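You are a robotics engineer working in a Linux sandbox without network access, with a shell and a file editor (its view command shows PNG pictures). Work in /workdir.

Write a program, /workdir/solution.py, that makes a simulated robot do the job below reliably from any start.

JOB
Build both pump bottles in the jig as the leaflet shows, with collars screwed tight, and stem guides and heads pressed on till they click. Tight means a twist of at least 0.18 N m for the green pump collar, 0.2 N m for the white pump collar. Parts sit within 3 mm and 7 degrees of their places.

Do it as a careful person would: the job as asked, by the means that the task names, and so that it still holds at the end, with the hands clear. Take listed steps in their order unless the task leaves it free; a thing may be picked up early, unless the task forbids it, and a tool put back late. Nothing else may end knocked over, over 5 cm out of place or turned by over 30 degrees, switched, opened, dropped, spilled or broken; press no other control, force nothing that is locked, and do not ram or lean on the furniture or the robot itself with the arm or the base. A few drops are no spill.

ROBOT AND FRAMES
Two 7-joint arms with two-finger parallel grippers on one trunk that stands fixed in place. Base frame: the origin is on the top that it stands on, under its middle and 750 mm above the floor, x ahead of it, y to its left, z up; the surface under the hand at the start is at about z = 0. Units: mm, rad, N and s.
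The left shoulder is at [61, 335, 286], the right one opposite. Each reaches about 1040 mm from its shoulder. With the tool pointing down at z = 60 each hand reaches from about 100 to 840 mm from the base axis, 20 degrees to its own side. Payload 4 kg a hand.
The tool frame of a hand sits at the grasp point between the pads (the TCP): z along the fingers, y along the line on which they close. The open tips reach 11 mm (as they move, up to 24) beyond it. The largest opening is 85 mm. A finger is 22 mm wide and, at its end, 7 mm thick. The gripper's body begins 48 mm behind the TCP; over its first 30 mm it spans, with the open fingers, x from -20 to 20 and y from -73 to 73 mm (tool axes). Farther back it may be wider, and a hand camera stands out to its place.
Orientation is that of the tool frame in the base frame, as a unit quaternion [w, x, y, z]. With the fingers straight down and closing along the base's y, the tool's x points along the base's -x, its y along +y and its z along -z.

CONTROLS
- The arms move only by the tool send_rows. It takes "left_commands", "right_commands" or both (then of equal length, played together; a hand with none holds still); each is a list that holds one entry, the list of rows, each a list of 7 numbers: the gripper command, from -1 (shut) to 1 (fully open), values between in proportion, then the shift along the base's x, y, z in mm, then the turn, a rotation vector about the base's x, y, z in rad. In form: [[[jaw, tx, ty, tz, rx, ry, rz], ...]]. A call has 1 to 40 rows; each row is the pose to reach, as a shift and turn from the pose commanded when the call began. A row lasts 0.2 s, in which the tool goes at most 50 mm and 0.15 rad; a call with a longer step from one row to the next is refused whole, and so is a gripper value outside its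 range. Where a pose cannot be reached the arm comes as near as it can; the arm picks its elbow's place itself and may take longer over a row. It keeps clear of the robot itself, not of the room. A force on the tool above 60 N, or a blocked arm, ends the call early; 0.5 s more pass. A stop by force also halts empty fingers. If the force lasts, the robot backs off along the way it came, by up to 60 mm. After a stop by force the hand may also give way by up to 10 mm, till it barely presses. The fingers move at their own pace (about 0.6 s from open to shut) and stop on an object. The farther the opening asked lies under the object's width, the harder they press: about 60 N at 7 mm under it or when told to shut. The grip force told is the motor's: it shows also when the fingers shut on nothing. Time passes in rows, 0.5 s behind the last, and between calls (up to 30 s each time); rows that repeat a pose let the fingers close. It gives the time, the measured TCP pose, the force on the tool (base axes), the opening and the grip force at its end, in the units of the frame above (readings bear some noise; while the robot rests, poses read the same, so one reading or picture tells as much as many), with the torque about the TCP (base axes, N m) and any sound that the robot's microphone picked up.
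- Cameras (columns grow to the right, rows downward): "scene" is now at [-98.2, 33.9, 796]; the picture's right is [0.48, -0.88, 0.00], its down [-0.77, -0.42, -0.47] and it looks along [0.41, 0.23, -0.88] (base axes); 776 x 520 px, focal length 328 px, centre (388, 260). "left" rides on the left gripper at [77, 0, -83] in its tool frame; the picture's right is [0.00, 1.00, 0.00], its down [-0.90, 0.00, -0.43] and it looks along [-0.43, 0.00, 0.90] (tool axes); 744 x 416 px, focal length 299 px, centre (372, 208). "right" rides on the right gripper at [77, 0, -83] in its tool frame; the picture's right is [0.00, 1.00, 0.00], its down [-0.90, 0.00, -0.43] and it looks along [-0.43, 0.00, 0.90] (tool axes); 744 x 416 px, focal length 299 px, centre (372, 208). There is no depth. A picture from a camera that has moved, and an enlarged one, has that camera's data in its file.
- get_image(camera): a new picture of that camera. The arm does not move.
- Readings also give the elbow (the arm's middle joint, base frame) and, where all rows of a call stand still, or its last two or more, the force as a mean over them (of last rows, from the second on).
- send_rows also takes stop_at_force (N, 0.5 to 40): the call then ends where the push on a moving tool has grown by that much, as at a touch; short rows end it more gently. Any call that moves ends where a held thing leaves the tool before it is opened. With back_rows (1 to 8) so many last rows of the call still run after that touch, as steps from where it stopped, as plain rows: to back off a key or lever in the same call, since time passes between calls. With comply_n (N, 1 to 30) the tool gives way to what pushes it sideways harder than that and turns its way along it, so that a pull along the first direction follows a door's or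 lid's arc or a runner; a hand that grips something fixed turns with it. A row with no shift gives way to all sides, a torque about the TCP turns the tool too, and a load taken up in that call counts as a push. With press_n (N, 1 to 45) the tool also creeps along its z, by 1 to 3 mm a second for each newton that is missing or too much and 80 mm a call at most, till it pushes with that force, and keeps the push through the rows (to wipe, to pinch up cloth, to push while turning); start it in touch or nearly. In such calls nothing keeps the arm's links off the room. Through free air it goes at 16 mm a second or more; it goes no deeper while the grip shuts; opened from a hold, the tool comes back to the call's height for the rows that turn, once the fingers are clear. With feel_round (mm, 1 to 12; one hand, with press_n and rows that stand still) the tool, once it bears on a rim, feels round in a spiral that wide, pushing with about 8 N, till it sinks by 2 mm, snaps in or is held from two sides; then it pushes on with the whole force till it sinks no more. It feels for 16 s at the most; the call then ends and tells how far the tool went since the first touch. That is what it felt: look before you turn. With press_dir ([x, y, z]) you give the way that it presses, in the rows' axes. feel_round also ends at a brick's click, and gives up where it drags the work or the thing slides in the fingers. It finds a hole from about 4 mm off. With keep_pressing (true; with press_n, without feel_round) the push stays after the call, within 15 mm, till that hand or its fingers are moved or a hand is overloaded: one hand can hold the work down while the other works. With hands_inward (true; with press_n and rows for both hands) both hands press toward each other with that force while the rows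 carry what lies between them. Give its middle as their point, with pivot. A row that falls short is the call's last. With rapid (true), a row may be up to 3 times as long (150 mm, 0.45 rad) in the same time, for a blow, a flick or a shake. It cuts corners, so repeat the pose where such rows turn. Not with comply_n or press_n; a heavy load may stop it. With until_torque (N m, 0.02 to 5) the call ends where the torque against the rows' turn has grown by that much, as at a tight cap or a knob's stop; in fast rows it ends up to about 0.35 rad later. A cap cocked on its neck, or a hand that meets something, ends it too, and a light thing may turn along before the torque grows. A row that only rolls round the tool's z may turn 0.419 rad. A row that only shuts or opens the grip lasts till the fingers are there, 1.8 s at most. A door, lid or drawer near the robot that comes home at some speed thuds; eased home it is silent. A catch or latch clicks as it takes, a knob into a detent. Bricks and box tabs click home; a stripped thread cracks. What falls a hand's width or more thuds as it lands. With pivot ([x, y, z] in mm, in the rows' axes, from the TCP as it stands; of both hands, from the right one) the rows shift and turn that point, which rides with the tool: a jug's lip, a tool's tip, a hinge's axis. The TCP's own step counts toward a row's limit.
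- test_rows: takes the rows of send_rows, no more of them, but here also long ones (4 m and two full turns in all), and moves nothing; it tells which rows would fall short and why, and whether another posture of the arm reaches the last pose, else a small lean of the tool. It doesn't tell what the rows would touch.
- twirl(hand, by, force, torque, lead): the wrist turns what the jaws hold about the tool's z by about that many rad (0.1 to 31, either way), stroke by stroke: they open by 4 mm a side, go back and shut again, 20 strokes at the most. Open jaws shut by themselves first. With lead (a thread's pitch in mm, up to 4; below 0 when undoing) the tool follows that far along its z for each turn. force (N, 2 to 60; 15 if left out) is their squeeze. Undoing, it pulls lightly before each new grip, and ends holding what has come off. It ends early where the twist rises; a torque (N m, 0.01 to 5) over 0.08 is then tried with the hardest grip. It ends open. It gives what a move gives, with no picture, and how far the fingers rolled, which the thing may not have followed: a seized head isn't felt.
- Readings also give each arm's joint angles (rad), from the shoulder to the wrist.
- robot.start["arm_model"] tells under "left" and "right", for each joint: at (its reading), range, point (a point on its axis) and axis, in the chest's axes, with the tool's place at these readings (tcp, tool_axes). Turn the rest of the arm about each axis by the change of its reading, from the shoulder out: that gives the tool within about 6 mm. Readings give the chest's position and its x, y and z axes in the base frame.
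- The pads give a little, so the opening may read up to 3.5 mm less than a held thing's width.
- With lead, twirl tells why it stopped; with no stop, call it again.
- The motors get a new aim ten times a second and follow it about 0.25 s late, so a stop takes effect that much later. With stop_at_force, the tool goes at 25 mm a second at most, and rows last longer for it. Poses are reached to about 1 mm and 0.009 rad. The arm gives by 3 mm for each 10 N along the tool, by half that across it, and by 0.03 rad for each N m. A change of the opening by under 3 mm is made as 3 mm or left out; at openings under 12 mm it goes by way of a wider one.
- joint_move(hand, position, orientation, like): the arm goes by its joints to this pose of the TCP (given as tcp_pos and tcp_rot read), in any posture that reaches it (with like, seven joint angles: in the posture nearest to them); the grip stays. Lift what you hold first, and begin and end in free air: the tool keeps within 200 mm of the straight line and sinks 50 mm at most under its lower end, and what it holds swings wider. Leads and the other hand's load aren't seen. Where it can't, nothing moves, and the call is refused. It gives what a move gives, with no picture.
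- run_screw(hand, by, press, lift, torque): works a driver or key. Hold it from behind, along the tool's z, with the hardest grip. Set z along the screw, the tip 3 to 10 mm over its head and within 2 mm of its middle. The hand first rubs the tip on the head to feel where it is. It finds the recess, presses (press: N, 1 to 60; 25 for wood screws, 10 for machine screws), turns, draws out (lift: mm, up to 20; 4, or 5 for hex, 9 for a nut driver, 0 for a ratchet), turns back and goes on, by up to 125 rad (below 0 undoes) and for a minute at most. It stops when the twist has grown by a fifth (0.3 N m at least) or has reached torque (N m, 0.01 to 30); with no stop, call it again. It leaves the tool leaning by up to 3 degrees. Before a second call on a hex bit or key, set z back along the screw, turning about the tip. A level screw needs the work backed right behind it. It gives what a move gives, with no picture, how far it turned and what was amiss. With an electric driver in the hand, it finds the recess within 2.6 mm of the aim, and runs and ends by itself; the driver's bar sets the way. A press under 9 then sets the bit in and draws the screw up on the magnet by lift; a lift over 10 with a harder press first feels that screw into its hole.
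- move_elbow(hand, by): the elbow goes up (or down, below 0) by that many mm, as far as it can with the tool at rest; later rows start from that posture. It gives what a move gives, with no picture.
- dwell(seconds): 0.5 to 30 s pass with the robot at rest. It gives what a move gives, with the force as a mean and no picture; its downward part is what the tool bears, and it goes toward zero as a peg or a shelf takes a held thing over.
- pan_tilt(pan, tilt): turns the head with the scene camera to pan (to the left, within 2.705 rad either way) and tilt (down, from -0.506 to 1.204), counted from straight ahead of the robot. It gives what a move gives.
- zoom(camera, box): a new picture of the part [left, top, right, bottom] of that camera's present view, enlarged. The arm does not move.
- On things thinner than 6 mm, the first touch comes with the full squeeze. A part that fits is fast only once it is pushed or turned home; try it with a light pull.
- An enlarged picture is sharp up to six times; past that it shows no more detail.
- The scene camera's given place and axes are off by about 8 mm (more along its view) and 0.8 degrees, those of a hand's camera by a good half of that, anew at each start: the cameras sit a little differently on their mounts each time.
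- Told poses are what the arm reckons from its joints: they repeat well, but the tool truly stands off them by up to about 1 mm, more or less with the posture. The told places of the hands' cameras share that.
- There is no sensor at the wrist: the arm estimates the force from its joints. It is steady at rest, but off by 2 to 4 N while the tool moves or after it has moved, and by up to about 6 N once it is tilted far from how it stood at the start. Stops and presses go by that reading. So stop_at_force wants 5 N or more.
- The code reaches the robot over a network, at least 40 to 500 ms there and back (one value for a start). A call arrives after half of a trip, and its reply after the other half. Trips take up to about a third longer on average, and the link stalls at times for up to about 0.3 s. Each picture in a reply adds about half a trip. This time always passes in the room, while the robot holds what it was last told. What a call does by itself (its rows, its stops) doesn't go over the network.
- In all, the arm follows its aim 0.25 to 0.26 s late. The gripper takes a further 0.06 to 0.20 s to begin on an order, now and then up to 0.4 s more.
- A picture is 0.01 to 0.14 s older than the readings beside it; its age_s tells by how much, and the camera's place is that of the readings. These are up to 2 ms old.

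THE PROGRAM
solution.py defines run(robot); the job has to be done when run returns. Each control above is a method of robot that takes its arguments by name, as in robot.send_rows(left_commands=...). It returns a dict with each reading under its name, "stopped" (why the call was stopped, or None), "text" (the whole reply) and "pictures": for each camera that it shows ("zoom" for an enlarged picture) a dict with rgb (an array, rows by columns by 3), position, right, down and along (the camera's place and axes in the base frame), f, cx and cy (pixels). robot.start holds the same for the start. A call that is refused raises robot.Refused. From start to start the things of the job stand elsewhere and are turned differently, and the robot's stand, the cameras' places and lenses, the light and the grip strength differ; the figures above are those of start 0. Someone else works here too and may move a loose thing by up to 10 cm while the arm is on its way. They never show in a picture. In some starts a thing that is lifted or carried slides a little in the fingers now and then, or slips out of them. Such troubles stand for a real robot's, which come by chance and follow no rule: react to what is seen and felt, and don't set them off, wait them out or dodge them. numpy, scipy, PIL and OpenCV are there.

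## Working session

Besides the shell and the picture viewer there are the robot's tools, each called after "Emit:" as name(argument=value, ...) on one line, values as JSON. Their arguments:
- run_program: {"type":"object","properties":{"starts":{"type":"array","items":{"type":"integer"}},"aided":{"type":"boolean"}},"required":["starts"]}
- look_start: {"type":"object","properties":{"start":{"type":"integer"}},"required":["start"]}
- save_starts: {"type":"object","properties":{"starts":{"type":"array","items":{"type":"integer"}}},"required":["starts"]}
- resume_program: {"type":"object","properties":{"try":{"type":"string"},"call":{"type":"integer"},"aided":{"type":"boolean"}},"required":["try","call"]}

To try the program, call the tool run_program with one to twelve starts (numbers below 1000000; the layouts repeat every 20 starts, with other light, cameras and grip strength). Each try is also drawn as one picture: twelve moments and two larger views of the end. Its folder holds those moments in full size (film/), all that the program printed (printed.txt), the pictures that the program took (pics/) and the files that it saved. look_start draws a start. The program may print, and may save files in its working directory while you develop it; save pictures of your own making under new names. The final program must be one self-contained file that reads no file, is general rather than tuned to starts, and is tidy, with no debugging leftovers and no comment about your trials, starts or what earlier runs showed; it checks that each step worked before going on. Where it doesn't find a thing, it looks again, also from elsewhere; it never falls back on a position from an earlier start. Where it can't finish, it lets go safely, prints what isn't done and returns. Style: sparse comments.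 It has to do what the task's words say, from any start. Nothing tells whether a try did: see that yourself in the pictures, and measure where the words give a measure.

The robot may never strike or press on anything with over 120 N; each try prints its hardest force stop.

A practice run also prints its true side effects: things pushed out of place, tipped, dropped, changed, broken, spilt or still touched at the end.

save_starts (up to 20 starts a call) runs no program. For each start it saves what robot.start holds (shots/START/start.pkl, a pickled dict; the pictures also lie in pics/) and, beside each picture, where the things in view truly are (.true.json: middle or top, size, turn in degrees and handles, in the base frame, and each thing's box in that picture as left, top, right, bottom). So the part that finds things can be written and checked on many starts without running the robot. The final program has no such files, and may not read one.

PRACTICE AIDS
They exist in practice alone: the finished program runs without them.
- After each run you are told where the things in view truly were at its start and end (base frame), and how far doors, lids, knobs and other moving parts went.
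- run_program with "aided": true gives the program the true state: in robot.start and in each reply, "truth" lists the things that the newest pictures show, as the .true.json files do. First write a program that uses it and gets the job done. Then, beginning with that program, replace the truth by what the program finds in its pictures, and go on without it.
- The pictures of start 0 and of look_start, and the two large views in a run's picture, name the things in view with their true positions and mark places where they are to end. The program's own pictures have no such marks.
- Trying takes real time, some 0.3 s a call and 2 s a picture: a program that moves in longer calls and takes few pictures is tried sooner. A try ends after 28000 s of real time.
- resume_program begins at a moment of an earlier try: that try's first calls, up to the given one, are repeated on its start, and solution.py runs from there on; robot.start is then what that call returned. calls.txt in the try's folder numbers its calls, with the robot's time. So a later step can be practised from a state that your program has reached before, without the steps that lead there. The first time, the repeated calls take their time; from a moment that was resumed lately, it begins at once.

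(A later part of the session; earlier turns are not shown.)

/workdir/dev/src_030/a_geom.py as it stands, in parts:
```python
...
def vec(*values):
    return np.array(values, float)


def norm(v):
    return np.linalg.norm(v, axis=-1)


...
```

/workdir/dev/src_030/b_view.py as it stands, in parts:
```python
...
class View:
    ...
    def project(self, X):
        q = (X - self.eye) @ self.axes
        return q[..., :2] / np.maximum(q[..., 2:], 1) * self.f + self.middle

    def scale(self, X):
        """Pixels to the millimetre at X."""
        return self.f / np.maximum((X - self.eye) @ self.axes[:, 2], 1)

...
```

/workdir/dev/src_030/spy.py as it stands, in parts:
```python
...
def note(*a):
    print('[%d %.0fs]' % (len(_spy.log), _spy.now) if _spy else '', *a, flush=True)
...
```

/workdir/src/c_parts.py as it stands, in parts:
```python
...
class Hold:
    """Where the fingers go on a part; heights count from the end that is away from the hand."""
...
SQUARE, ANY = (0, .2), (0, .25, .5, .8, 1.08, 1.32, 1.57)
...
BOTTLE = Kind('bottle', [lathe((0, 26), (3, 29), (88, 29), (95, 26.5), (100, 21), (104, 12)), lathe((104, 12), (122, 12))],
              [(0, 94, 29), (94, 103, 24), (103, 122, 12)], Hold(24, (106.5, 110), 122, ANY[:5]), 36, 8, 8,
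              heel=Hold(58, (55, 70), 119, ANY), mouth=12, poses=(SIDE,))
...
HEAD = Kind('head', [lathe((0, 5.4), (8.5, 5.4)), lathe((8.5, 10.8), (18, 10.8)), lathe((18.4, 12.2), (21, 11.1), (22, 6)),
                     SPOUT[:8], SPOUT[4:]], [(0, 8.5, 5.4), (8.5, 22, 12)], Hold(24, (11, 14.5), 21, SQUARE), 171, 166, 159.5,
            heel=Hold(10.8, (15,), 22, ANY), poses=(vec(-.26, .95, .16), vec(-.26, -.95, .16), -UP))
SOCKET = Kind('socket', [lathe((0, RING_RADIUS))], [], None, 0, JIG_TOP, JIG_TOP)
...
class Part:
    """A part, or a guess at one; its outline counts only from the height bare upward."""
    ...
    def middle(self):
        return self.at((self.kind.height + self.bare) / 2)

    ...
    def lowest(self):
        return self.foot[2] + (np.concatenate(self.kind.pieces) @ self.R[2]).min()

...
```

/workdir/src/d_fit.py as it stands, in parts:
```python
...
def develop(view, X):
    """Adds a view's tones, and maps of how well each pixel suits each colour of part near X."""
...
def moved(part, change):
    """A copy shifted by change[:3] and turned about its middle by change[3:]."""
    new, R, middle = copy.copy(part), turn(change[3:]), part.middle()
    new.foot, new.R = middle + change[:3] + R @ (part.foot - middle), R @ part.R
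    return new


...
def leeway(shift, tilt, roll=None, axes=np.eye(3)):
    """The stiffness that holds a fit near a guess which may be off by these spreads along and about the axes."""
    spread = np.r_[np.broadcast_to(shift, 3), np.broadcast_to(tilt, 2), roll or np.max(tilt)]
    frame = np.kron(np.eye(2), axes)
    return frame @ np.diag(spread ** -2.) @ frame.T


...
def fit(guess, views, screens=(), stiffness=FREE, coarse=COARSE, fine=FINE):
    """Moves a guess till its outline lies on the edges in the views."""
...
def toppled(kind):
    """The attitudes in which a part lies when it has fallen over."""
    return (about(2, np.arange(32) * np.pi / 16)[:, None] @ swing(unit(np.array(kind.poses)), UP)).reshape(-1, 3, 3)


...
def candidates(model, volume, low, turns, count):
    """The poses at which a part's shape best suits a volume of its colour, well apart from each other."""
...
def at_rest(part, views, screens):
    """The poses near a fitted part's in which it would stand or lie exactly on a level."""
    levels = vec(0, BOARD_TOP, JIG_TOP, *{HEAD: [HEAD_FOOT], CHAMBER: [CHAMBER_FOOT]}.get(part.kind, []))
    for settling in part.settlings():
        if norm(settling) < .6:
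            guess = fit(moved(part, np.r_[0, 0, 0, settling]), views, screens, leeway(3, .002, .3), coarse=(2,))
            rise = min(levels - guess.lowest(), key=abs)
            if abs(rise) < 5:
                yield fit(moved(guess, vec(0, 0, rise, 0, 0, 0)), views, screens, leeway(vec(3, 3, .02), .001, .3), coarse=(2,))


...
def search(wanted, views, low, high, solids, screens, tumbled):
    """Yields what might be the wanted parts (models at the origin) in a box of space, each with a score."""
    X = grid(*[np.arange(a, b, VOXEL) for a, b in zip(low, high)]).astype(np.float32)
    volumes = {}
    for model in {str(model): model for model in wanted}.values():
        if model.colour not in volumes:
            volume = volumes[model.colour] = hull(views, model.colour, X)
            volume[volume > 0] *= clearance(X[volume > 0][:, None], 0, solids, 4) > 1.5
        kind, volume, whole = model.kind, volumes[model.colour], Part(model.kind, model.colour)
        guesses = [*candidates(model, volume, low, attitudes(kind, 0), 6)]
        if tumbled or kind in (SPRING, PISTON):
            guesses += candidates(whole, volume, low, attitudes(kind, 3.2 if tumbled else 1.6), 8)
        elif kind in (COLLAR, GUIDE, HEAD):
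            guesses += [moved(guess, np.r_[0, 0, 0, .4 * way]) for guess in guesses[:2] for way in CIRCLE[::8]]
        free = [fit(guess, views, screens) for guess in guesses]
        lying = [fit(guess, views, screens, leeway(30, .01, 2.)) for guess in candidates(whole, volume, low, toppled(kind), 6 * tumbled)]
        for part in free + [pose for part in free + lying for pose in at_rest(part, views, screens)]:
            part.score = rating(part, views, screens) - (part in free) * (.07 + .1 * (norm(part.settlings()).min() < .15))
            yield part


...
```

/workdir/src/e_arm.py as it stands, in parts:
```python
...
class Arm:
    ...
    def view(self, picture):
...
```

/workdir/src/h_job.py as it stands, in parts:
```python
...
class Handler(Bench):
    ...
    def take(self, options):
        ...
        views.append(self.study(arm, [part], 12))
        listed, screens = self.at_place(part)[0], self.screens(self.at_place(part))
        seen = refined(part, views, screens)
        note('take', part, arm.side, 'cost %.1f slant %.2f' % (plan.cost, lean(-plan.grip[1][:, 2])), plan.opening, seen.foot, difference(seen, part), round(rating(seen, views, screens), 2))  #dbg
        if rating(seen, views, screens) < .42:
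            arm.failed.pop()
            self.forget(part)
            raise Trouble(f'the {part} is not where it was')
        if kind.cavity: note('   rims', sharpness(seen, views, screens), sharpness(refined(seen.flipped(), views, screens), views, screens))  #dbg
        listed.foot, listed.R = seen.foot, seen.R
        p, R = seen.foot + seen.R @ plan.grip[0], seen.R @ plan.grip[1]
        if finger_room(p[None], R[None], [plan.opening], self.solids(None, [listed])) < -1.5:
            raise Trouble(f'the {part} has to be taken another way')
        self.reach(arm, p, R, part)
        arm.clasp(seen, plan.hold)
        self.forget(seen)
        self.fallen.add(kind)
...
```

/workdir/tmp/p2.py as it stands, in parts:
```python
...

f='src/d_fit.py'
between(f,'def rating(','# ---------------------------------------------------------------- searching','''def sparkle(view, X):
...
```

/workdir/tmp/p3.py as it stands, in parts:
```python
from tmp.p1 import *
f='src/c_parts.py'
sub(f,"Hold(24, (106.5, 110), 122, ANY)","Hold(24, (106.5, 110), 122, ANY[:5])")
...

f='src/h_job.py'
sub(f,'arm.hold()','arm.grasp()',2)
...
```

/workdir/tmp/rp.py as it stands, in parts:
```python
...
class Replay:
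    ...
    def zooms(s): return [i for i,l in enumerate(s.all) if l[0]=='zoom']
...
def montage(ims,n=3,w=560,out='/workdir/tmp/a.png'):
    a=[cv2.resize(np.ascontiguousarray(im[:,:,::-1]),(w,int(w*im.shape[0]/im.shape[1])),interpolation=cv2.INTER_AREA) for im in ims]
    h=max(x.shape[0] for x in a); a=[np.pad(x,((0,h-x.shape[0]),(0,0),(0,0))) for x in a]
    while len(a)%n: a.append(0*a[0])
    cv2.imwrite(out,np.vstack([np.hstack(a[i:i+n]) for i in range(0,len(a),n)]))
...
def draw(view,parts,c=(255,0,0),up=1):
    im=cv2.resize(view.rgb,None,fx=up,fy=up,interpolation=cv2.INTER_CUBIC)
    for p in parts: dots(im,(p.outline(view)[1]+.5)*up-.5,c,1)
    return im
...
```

View /workdir/tmp/a_head.png

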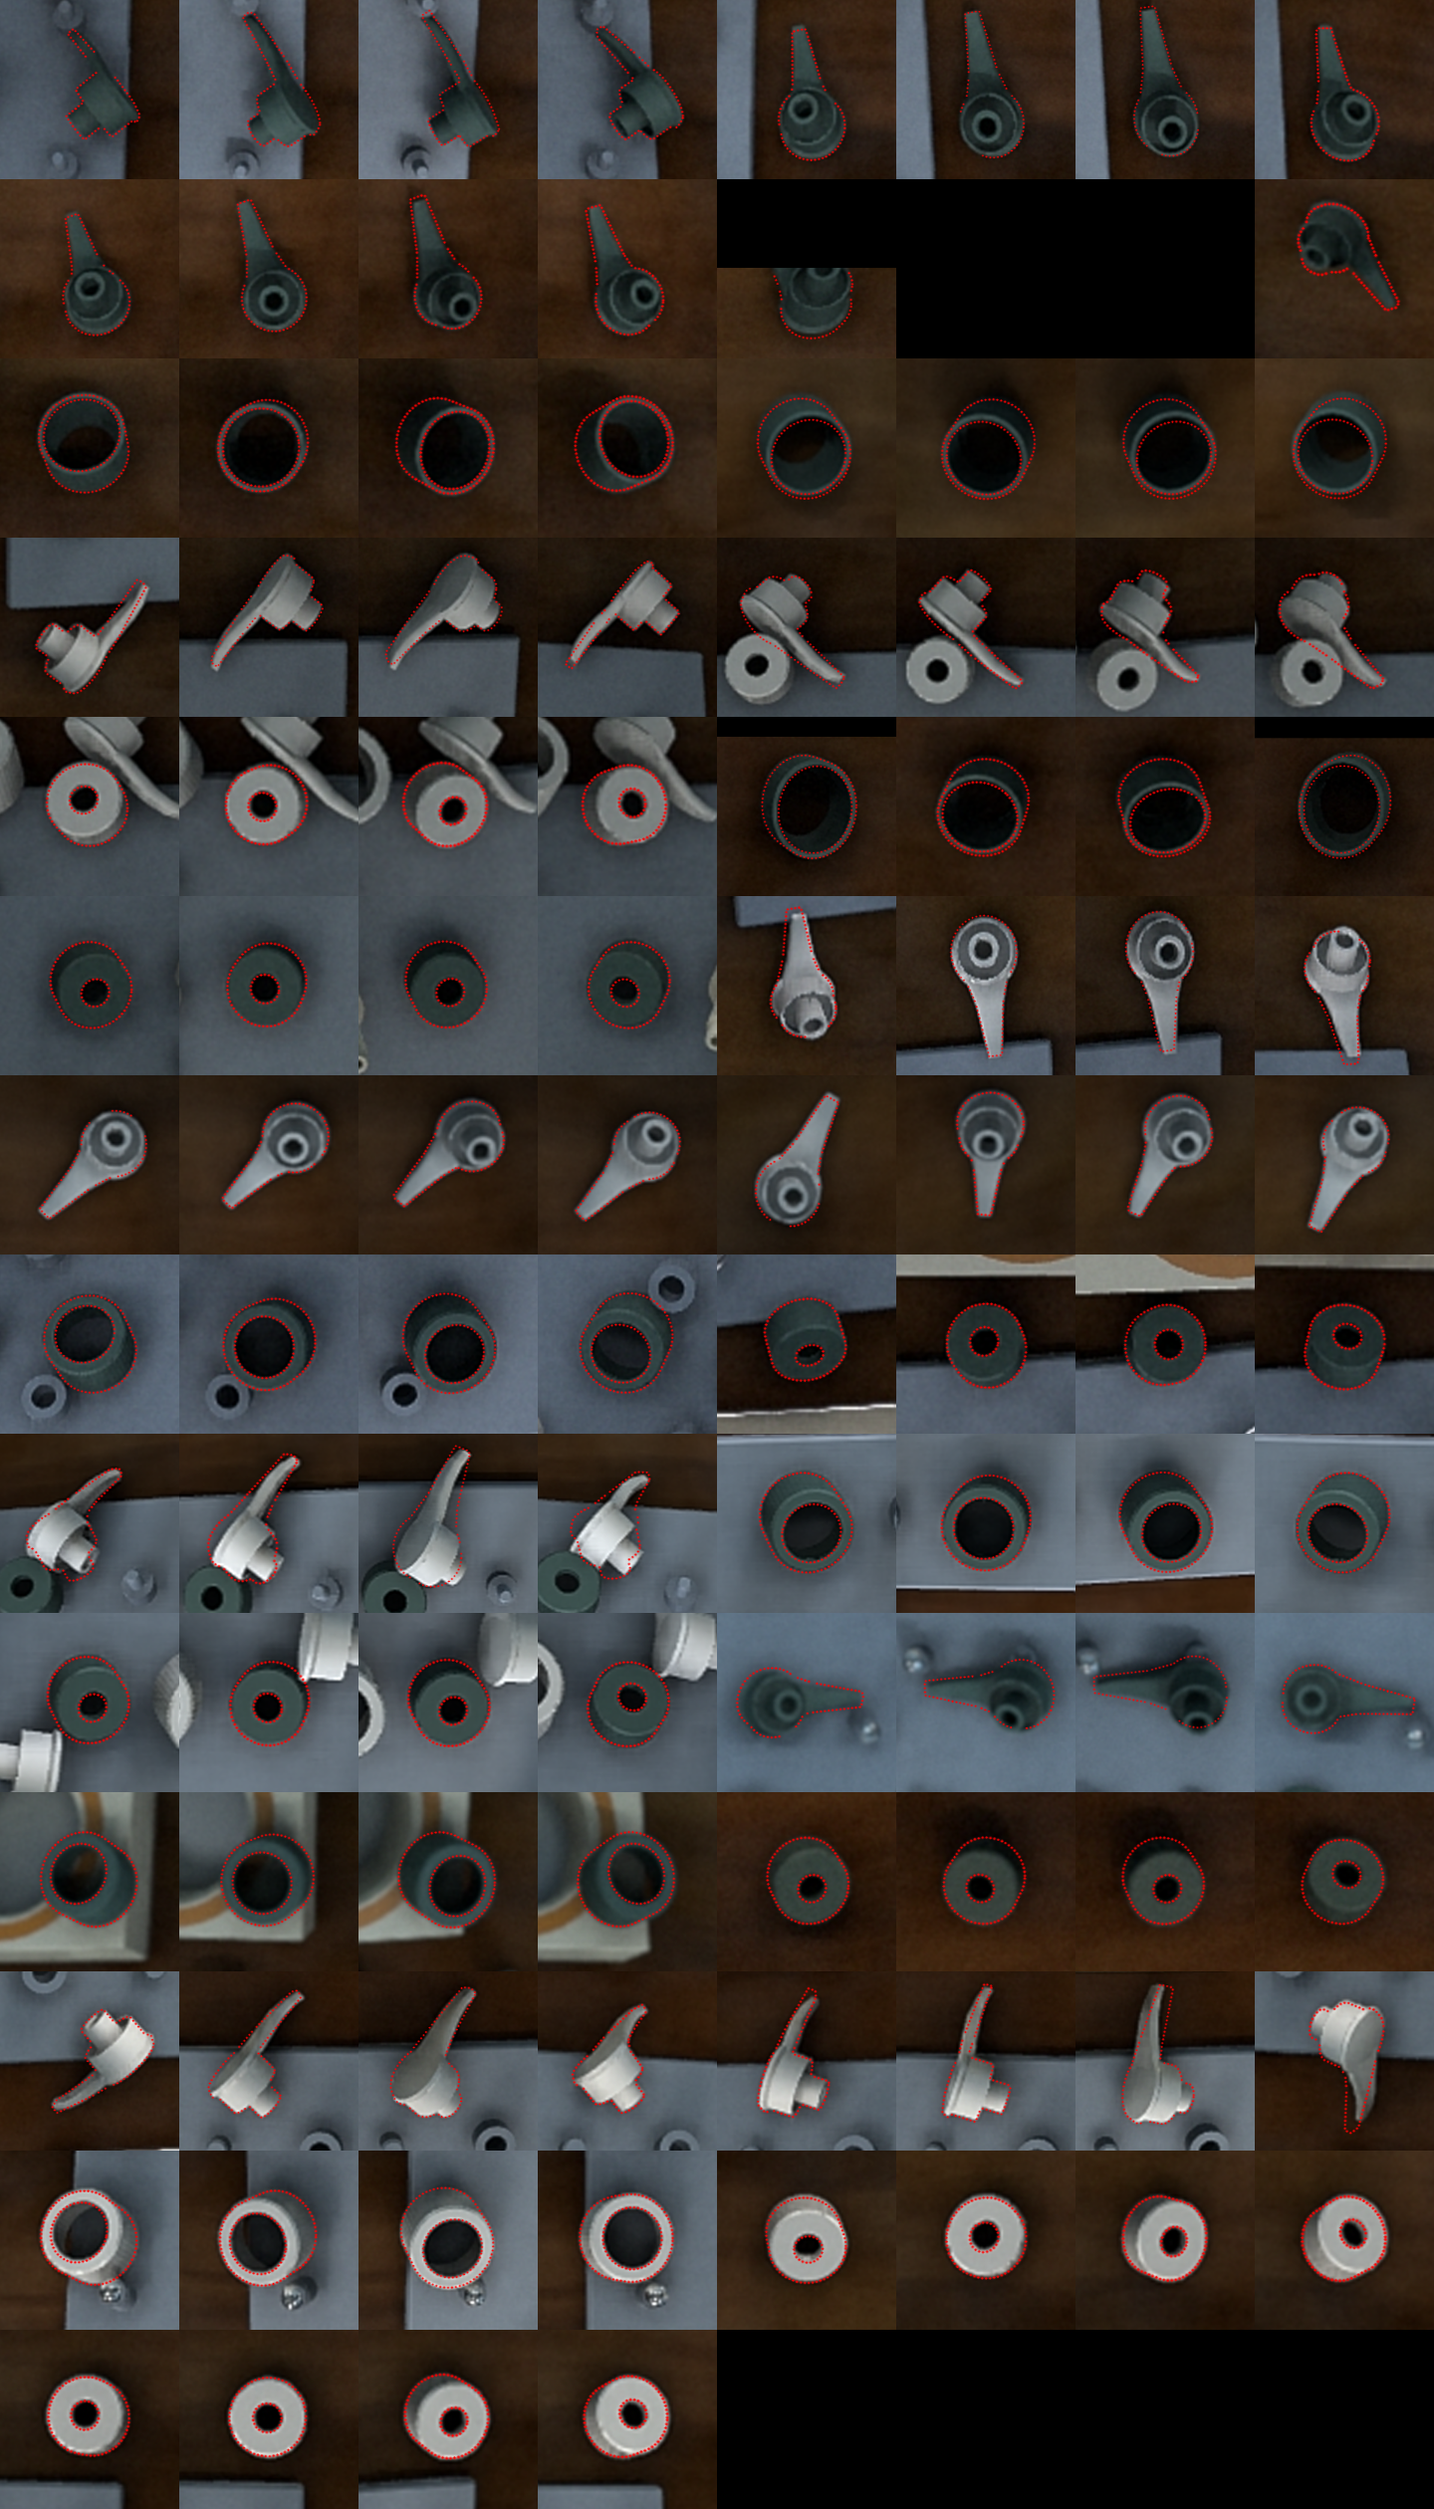

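```bash
cd /workdir && cat > tmp/p4.py <<'E'
from tmp.p1 import *
sub('src/c_parts.py',"heel=Hold(10.8, (15,), 22, ANY), poses","heel=Hold(10.8, (15,), 22, ANY), cavity=3.1, poses")
f='src/d_fit.py'
sub(f,'''            rise = min(levels - guess.lowest(), key=abs)
            if abs(rise) < 5:
                yield fit(moved(guess, vec(0, 0, rise, 0, 0, 0)), views, screens, leeway(vec(3, 3, .02), .001, .3), coarse=(2,))
''','''            for rise in levels - guess.lowest():
                if abs(rise) < 4 + part.kind.width / 6 * (part.kind is BOTTLE):
                    yield fit(moved(guess, vec(0, 0, rise, 0, 0, 0)), views, screens, leeway(vec(3, 3, .02), .001, .3), coarse=(2,))
'''.replace("4 + part.kind.width / 6 * (part.kind is BOTTLE)","(8 if part.kind is BOTTLE else 5)"))
sub(f,'''        free = [fit(guess, views, screens) for guess in guesses]
        lying = [fit(guess, views, screens, leeway(30, .01, 2.)) for guess in candidates(whole, volume, low, toppled(kind), 6 * tumbled)]
''','''        lying = [fit(guess, views, screens, leeway(30, .01, 2.)) for guess in candidates(whole, volume, low, toppled(kind), 6 * tumbled)]
        free = [fit(guess, views, screens) for guess in guesses + lying]
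''')
sub('src/h_job.py',"if kind.cavity: note(","if kind.cavity and kind.mouth: note(")
E
python3 -m tmp.p4; export OMP_NUM_THREADS=1; (python3 -m tmp.ts 029 head > tmp/ts1.txt 2>&1 &  python3 -m tmp.ts 029 bottle > tmp/ts2.txt 2>&1; wait); cat tmp/ts1.txt tmp/ts2.txt
cat > tmp/h1.py <<'E'
from tmp.rp import *
ims=[]
for run,i,c,tilt in (('029_start216',62,(461,55,14),80),('029_start217',61,(444,128,10),80),('029_start219',95,(432,110,13),80)):
    r=Replay(run); V=[develop(r.view(z),vec(*c)) for z in [z for z in r.zooms() if z<=i][-4:]]; c=vec(*c)
    F=sorted(search([Part(HEAD,'green' if '216' in run else 'white')],V,vec(*c[:2]-50,1),vec(*c[:2]+50,60),[],[],True),key=lambda q:-q.score)
    F=[q for q in F if norm(q.middle()-c)<25]
    print(F[0].R[2],F[0].score)
    for v in V:
        u=(v.project(c)+.5)*6; h=int(28*v.scale(c)*6); im=draw(v,F[:1],up=6); ims.append(cv2.resize(im[int(u[1])-h:int(u[1])+h,int(u[0])-h:int(u[0])+h],(360,360),interpolation=cv2.INTER_AREA))
montage(ims,4,360)
E
python3 -m tmp.h1
```

```text
216 62 green head true [461.  55.  14.] tilt 80 | old tilt 81 0.8 | new 0.87 tilt 81 err 2.1 low 6.0 | rival 0.50 tilt 180 err 9.7 low 12.0 7s
216 78 green head true [495.  64.  11.] tilt 178 | old tilt 180 0.91 | new 0.98 tilt 180 err 1.2 low -0.0 | rival 0.60 tilt 81 err 4.5 low -0.0 6s
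216 92 green head true [521. 147.  11.] tilt 178 | old tilt 180 0.86 | new 0.93 tilt 180 err 2.0 low -0.0 | rival 0.68 tilt 81 err 3.9 low -0.0 7s
216 116 green head true [494. 232.  11.] tilt 178 | old tilt 64 0.61 | new 0.79 tilt 180 err 1.6 low -0.0 | rival 0.72 tilt 180 err 9.8 low -0.0 5s
217 61 white head true [444. 128.  10.] tilt 80 | old tilt 76 0.77 | new 0.79 tilt 81 err 2.2 low -0.0 | rival 0.69 tilt 71 err 16.9 low -2.4 5s
217 77 white head true [387. 131.  11.] tilt 80 | old tilt 69 0.71 | new 0.71 tilt 70 err 1.3 low 0.3 | rival 0.52 tilt 180 err 13.9 low 6.0 6s
218 61 white head true [440. 164.  13.] tilt 172 | old tilt 172 0.88 | new 0.86 tilt 180 err 2.4 low 0.0 | rival 0.53 tilt 165 err 7.5 low -1.3 6s
218 76 white head true [528. 186.  11.] tilt 178 | old tilt 180 0.9 | new 0.95 tilt 180 err 0.4 low -0.0 | rival 0.48 tilt 180 err 6.7 low -0.0 6s
218 131 white head true [506. 258.  11.] tilt 178 | old tilt 180 0.87 | new 0.91 tilt 180 err 0.6 low -0.0 | rival 0.55 tilt 81 err 4.8 low 0.0 6s
219 95 white head true [432. 110.  13.] tilt 80 | old tilt 58 0.45 | new 0.52 tilt 38 err 2.7 low 4.0 | rival 0.48 tilt 153 err 7.6 low 5.1 5s
229 62 green head true [278.  71.  18.] tilt 156 | old tilt 158 0.78 | new 0.78 tilt 156 err 1.9 low 4.1 | rival 0.63 tilt 20 err 13.5 low -3.4 6s
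235 61 white head true [313. 119.  12.] tilt 80 | old tilt 49 0.6 | new 0.77 tilt 77 err 1.1 low -0.6 | rival 0.55 tilt 151 err 6.0 low 1.1 5s
235 83 white head true [314. 121.  12.] tilt 80 | old tilt 51 0.48 | new 0.67 tilt 81 err 2.4 low 6.0 | rival 0.63 tilt 53 err 3.2 low -0.3 5s
217 380 brown bottle true [334. 488.  67.] tilt 0 | old tilt 0 0.71 | new 0.85 tilt 0 err 0.9 low 6.0 | rival 0.10 tilt 126 err 19.7 low 21.7 6s
218 391 blue bottle true [305. 425.  35.] tilt 89 | old tilt 90 0.54 | new 0.55 tilt 90 err 6.0 low 0.0 | rival 0.38 tilt 90 err 8.3 low -0.0 7s
219 502 blue bottle true [225. 456.  67.] tilt 0 | old tilt 0 0.66 | new 0.65 tilt 0 err 1.1 low 6.0 | rival 0.25 tilt 90 err 6.1 low 32.0 6s
219 502 brown bottle true [280. 425.  35.] tilt 89 | old tilt 90 0.63 | new 0.61 tilt 90 err 6.2 low -0.0 | rival 6s
229 351 brown bottle true [284. 265.  63.] tilt 69 | old tilt 90 0.51 | new 0.50 tilt 90 err 5.9 low 32.0 | rival 0.42 tilt 90 err 18.9 low 32.0 6s
235 435 blue bottle true [221. 437.  67.] tilt 0 | old tilt 0 0.47 | new 0.47 tilt 0 err 0.8 low 6.0 | rival 0.14 tilt 103 err 10.4 low 42.5 6s
235 443 brown bottle true [165. 347.  28.] tilt 90 | old tilt 120 0.49 | new 0.81 tilt 90 err 1.8 low -0.0 | rival 0.62 tilt 90 err 14.0 low -0.0 6s
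[-0.26  0.95  0.16] 0.8650438332505007
[-0.26  0.95  0.16] 0.7937262088786476
[-0.25 -0.36 -0.9 ] 0.4903623114682652
```

View /workdir/tmp/a.png

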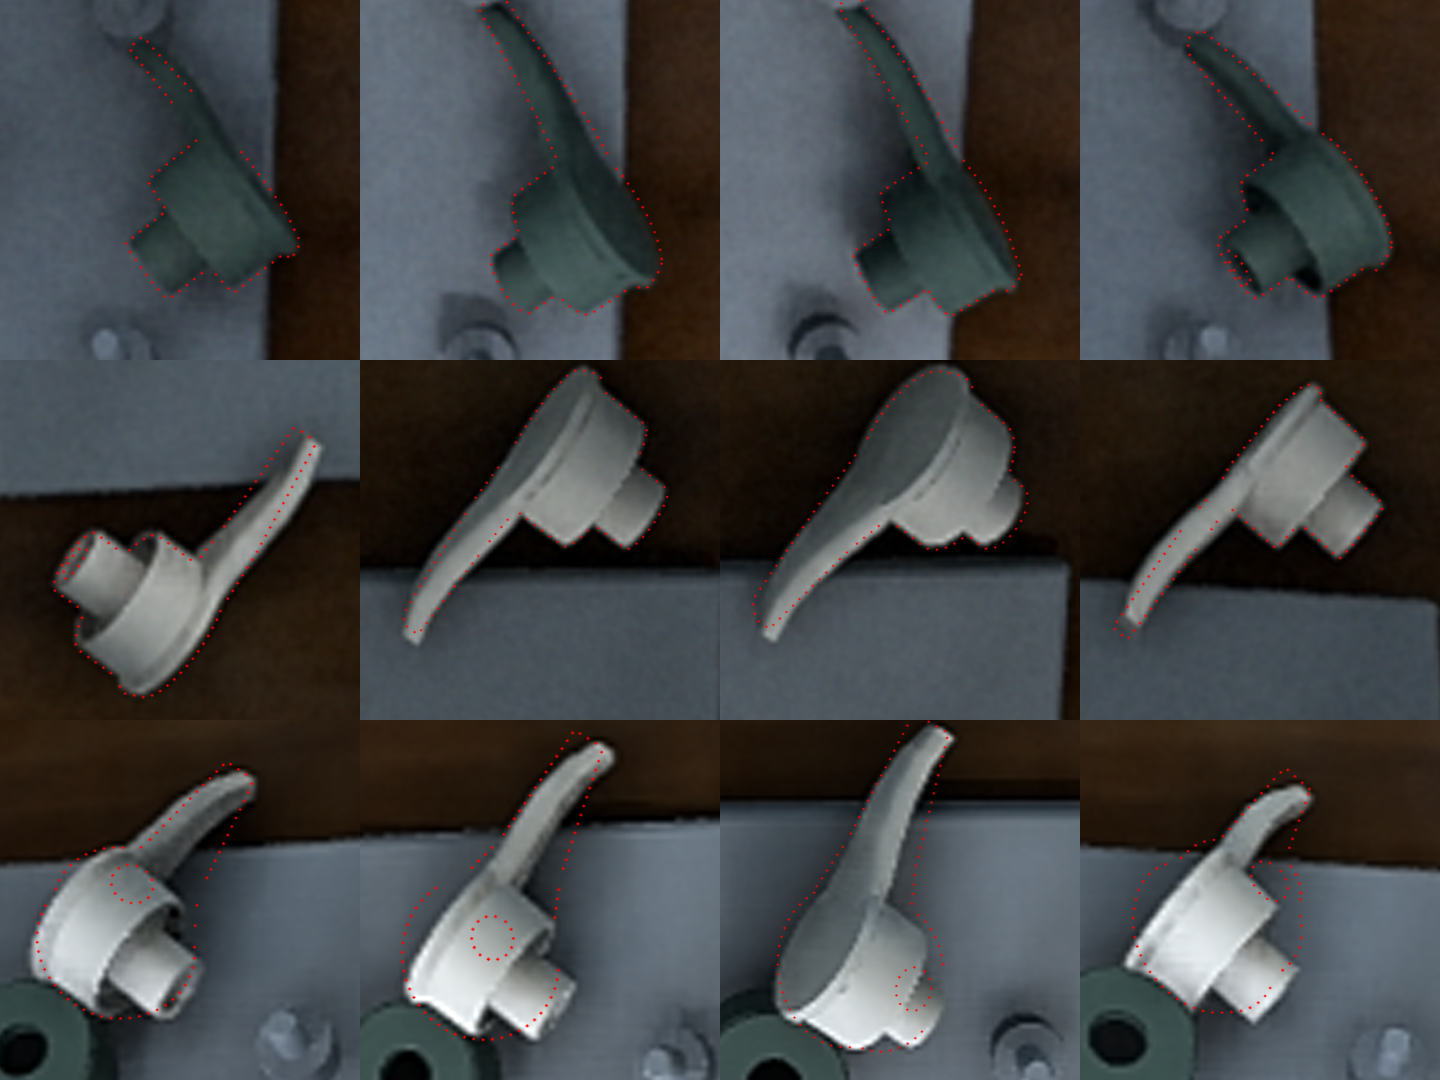

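```bash
cd /workdir && ls && wc -l src/*.py && cat mk.sh
```

```text
__pycache__
dev
mk.sh
pics
runs
shots
solution.py
src
start0
tmp
   215 src/a_geom.py
   165 src/b_view.py
   157 src/c_parts.py
   316 src/d_fit.py
   264 src/e_arm.py
   250 src/f_plan.py
   302 src/g_room.py
   556 src/h_job.py
    35 src/spy.py
  2260 total
# sh mk.sh -> final solution.py ; sh mk.sh dev [extra.py] -> with logging
cd /workdir
python3 - "$@" <<'PY'
import sys,glob
dev=len(sys.argv)>1
files=sorted(glob.glob('src/?_*.py'))+sys.argv[2:]+(['src/spy.py'] if dev else [])
s='\n\n\n'.join(open(f).read().strip('\n') for f in files)+'\n'
if not dev:
    s=''.join(l for l in s.splitlines(True) if not l.rstrip().endswith('#dbg')).replace('Refused as refusal','Refused')
open('solution.py','w').write(s); compile(s,'solution.py','exec'); print(len(s.splitlines()),'lines')
PY
```

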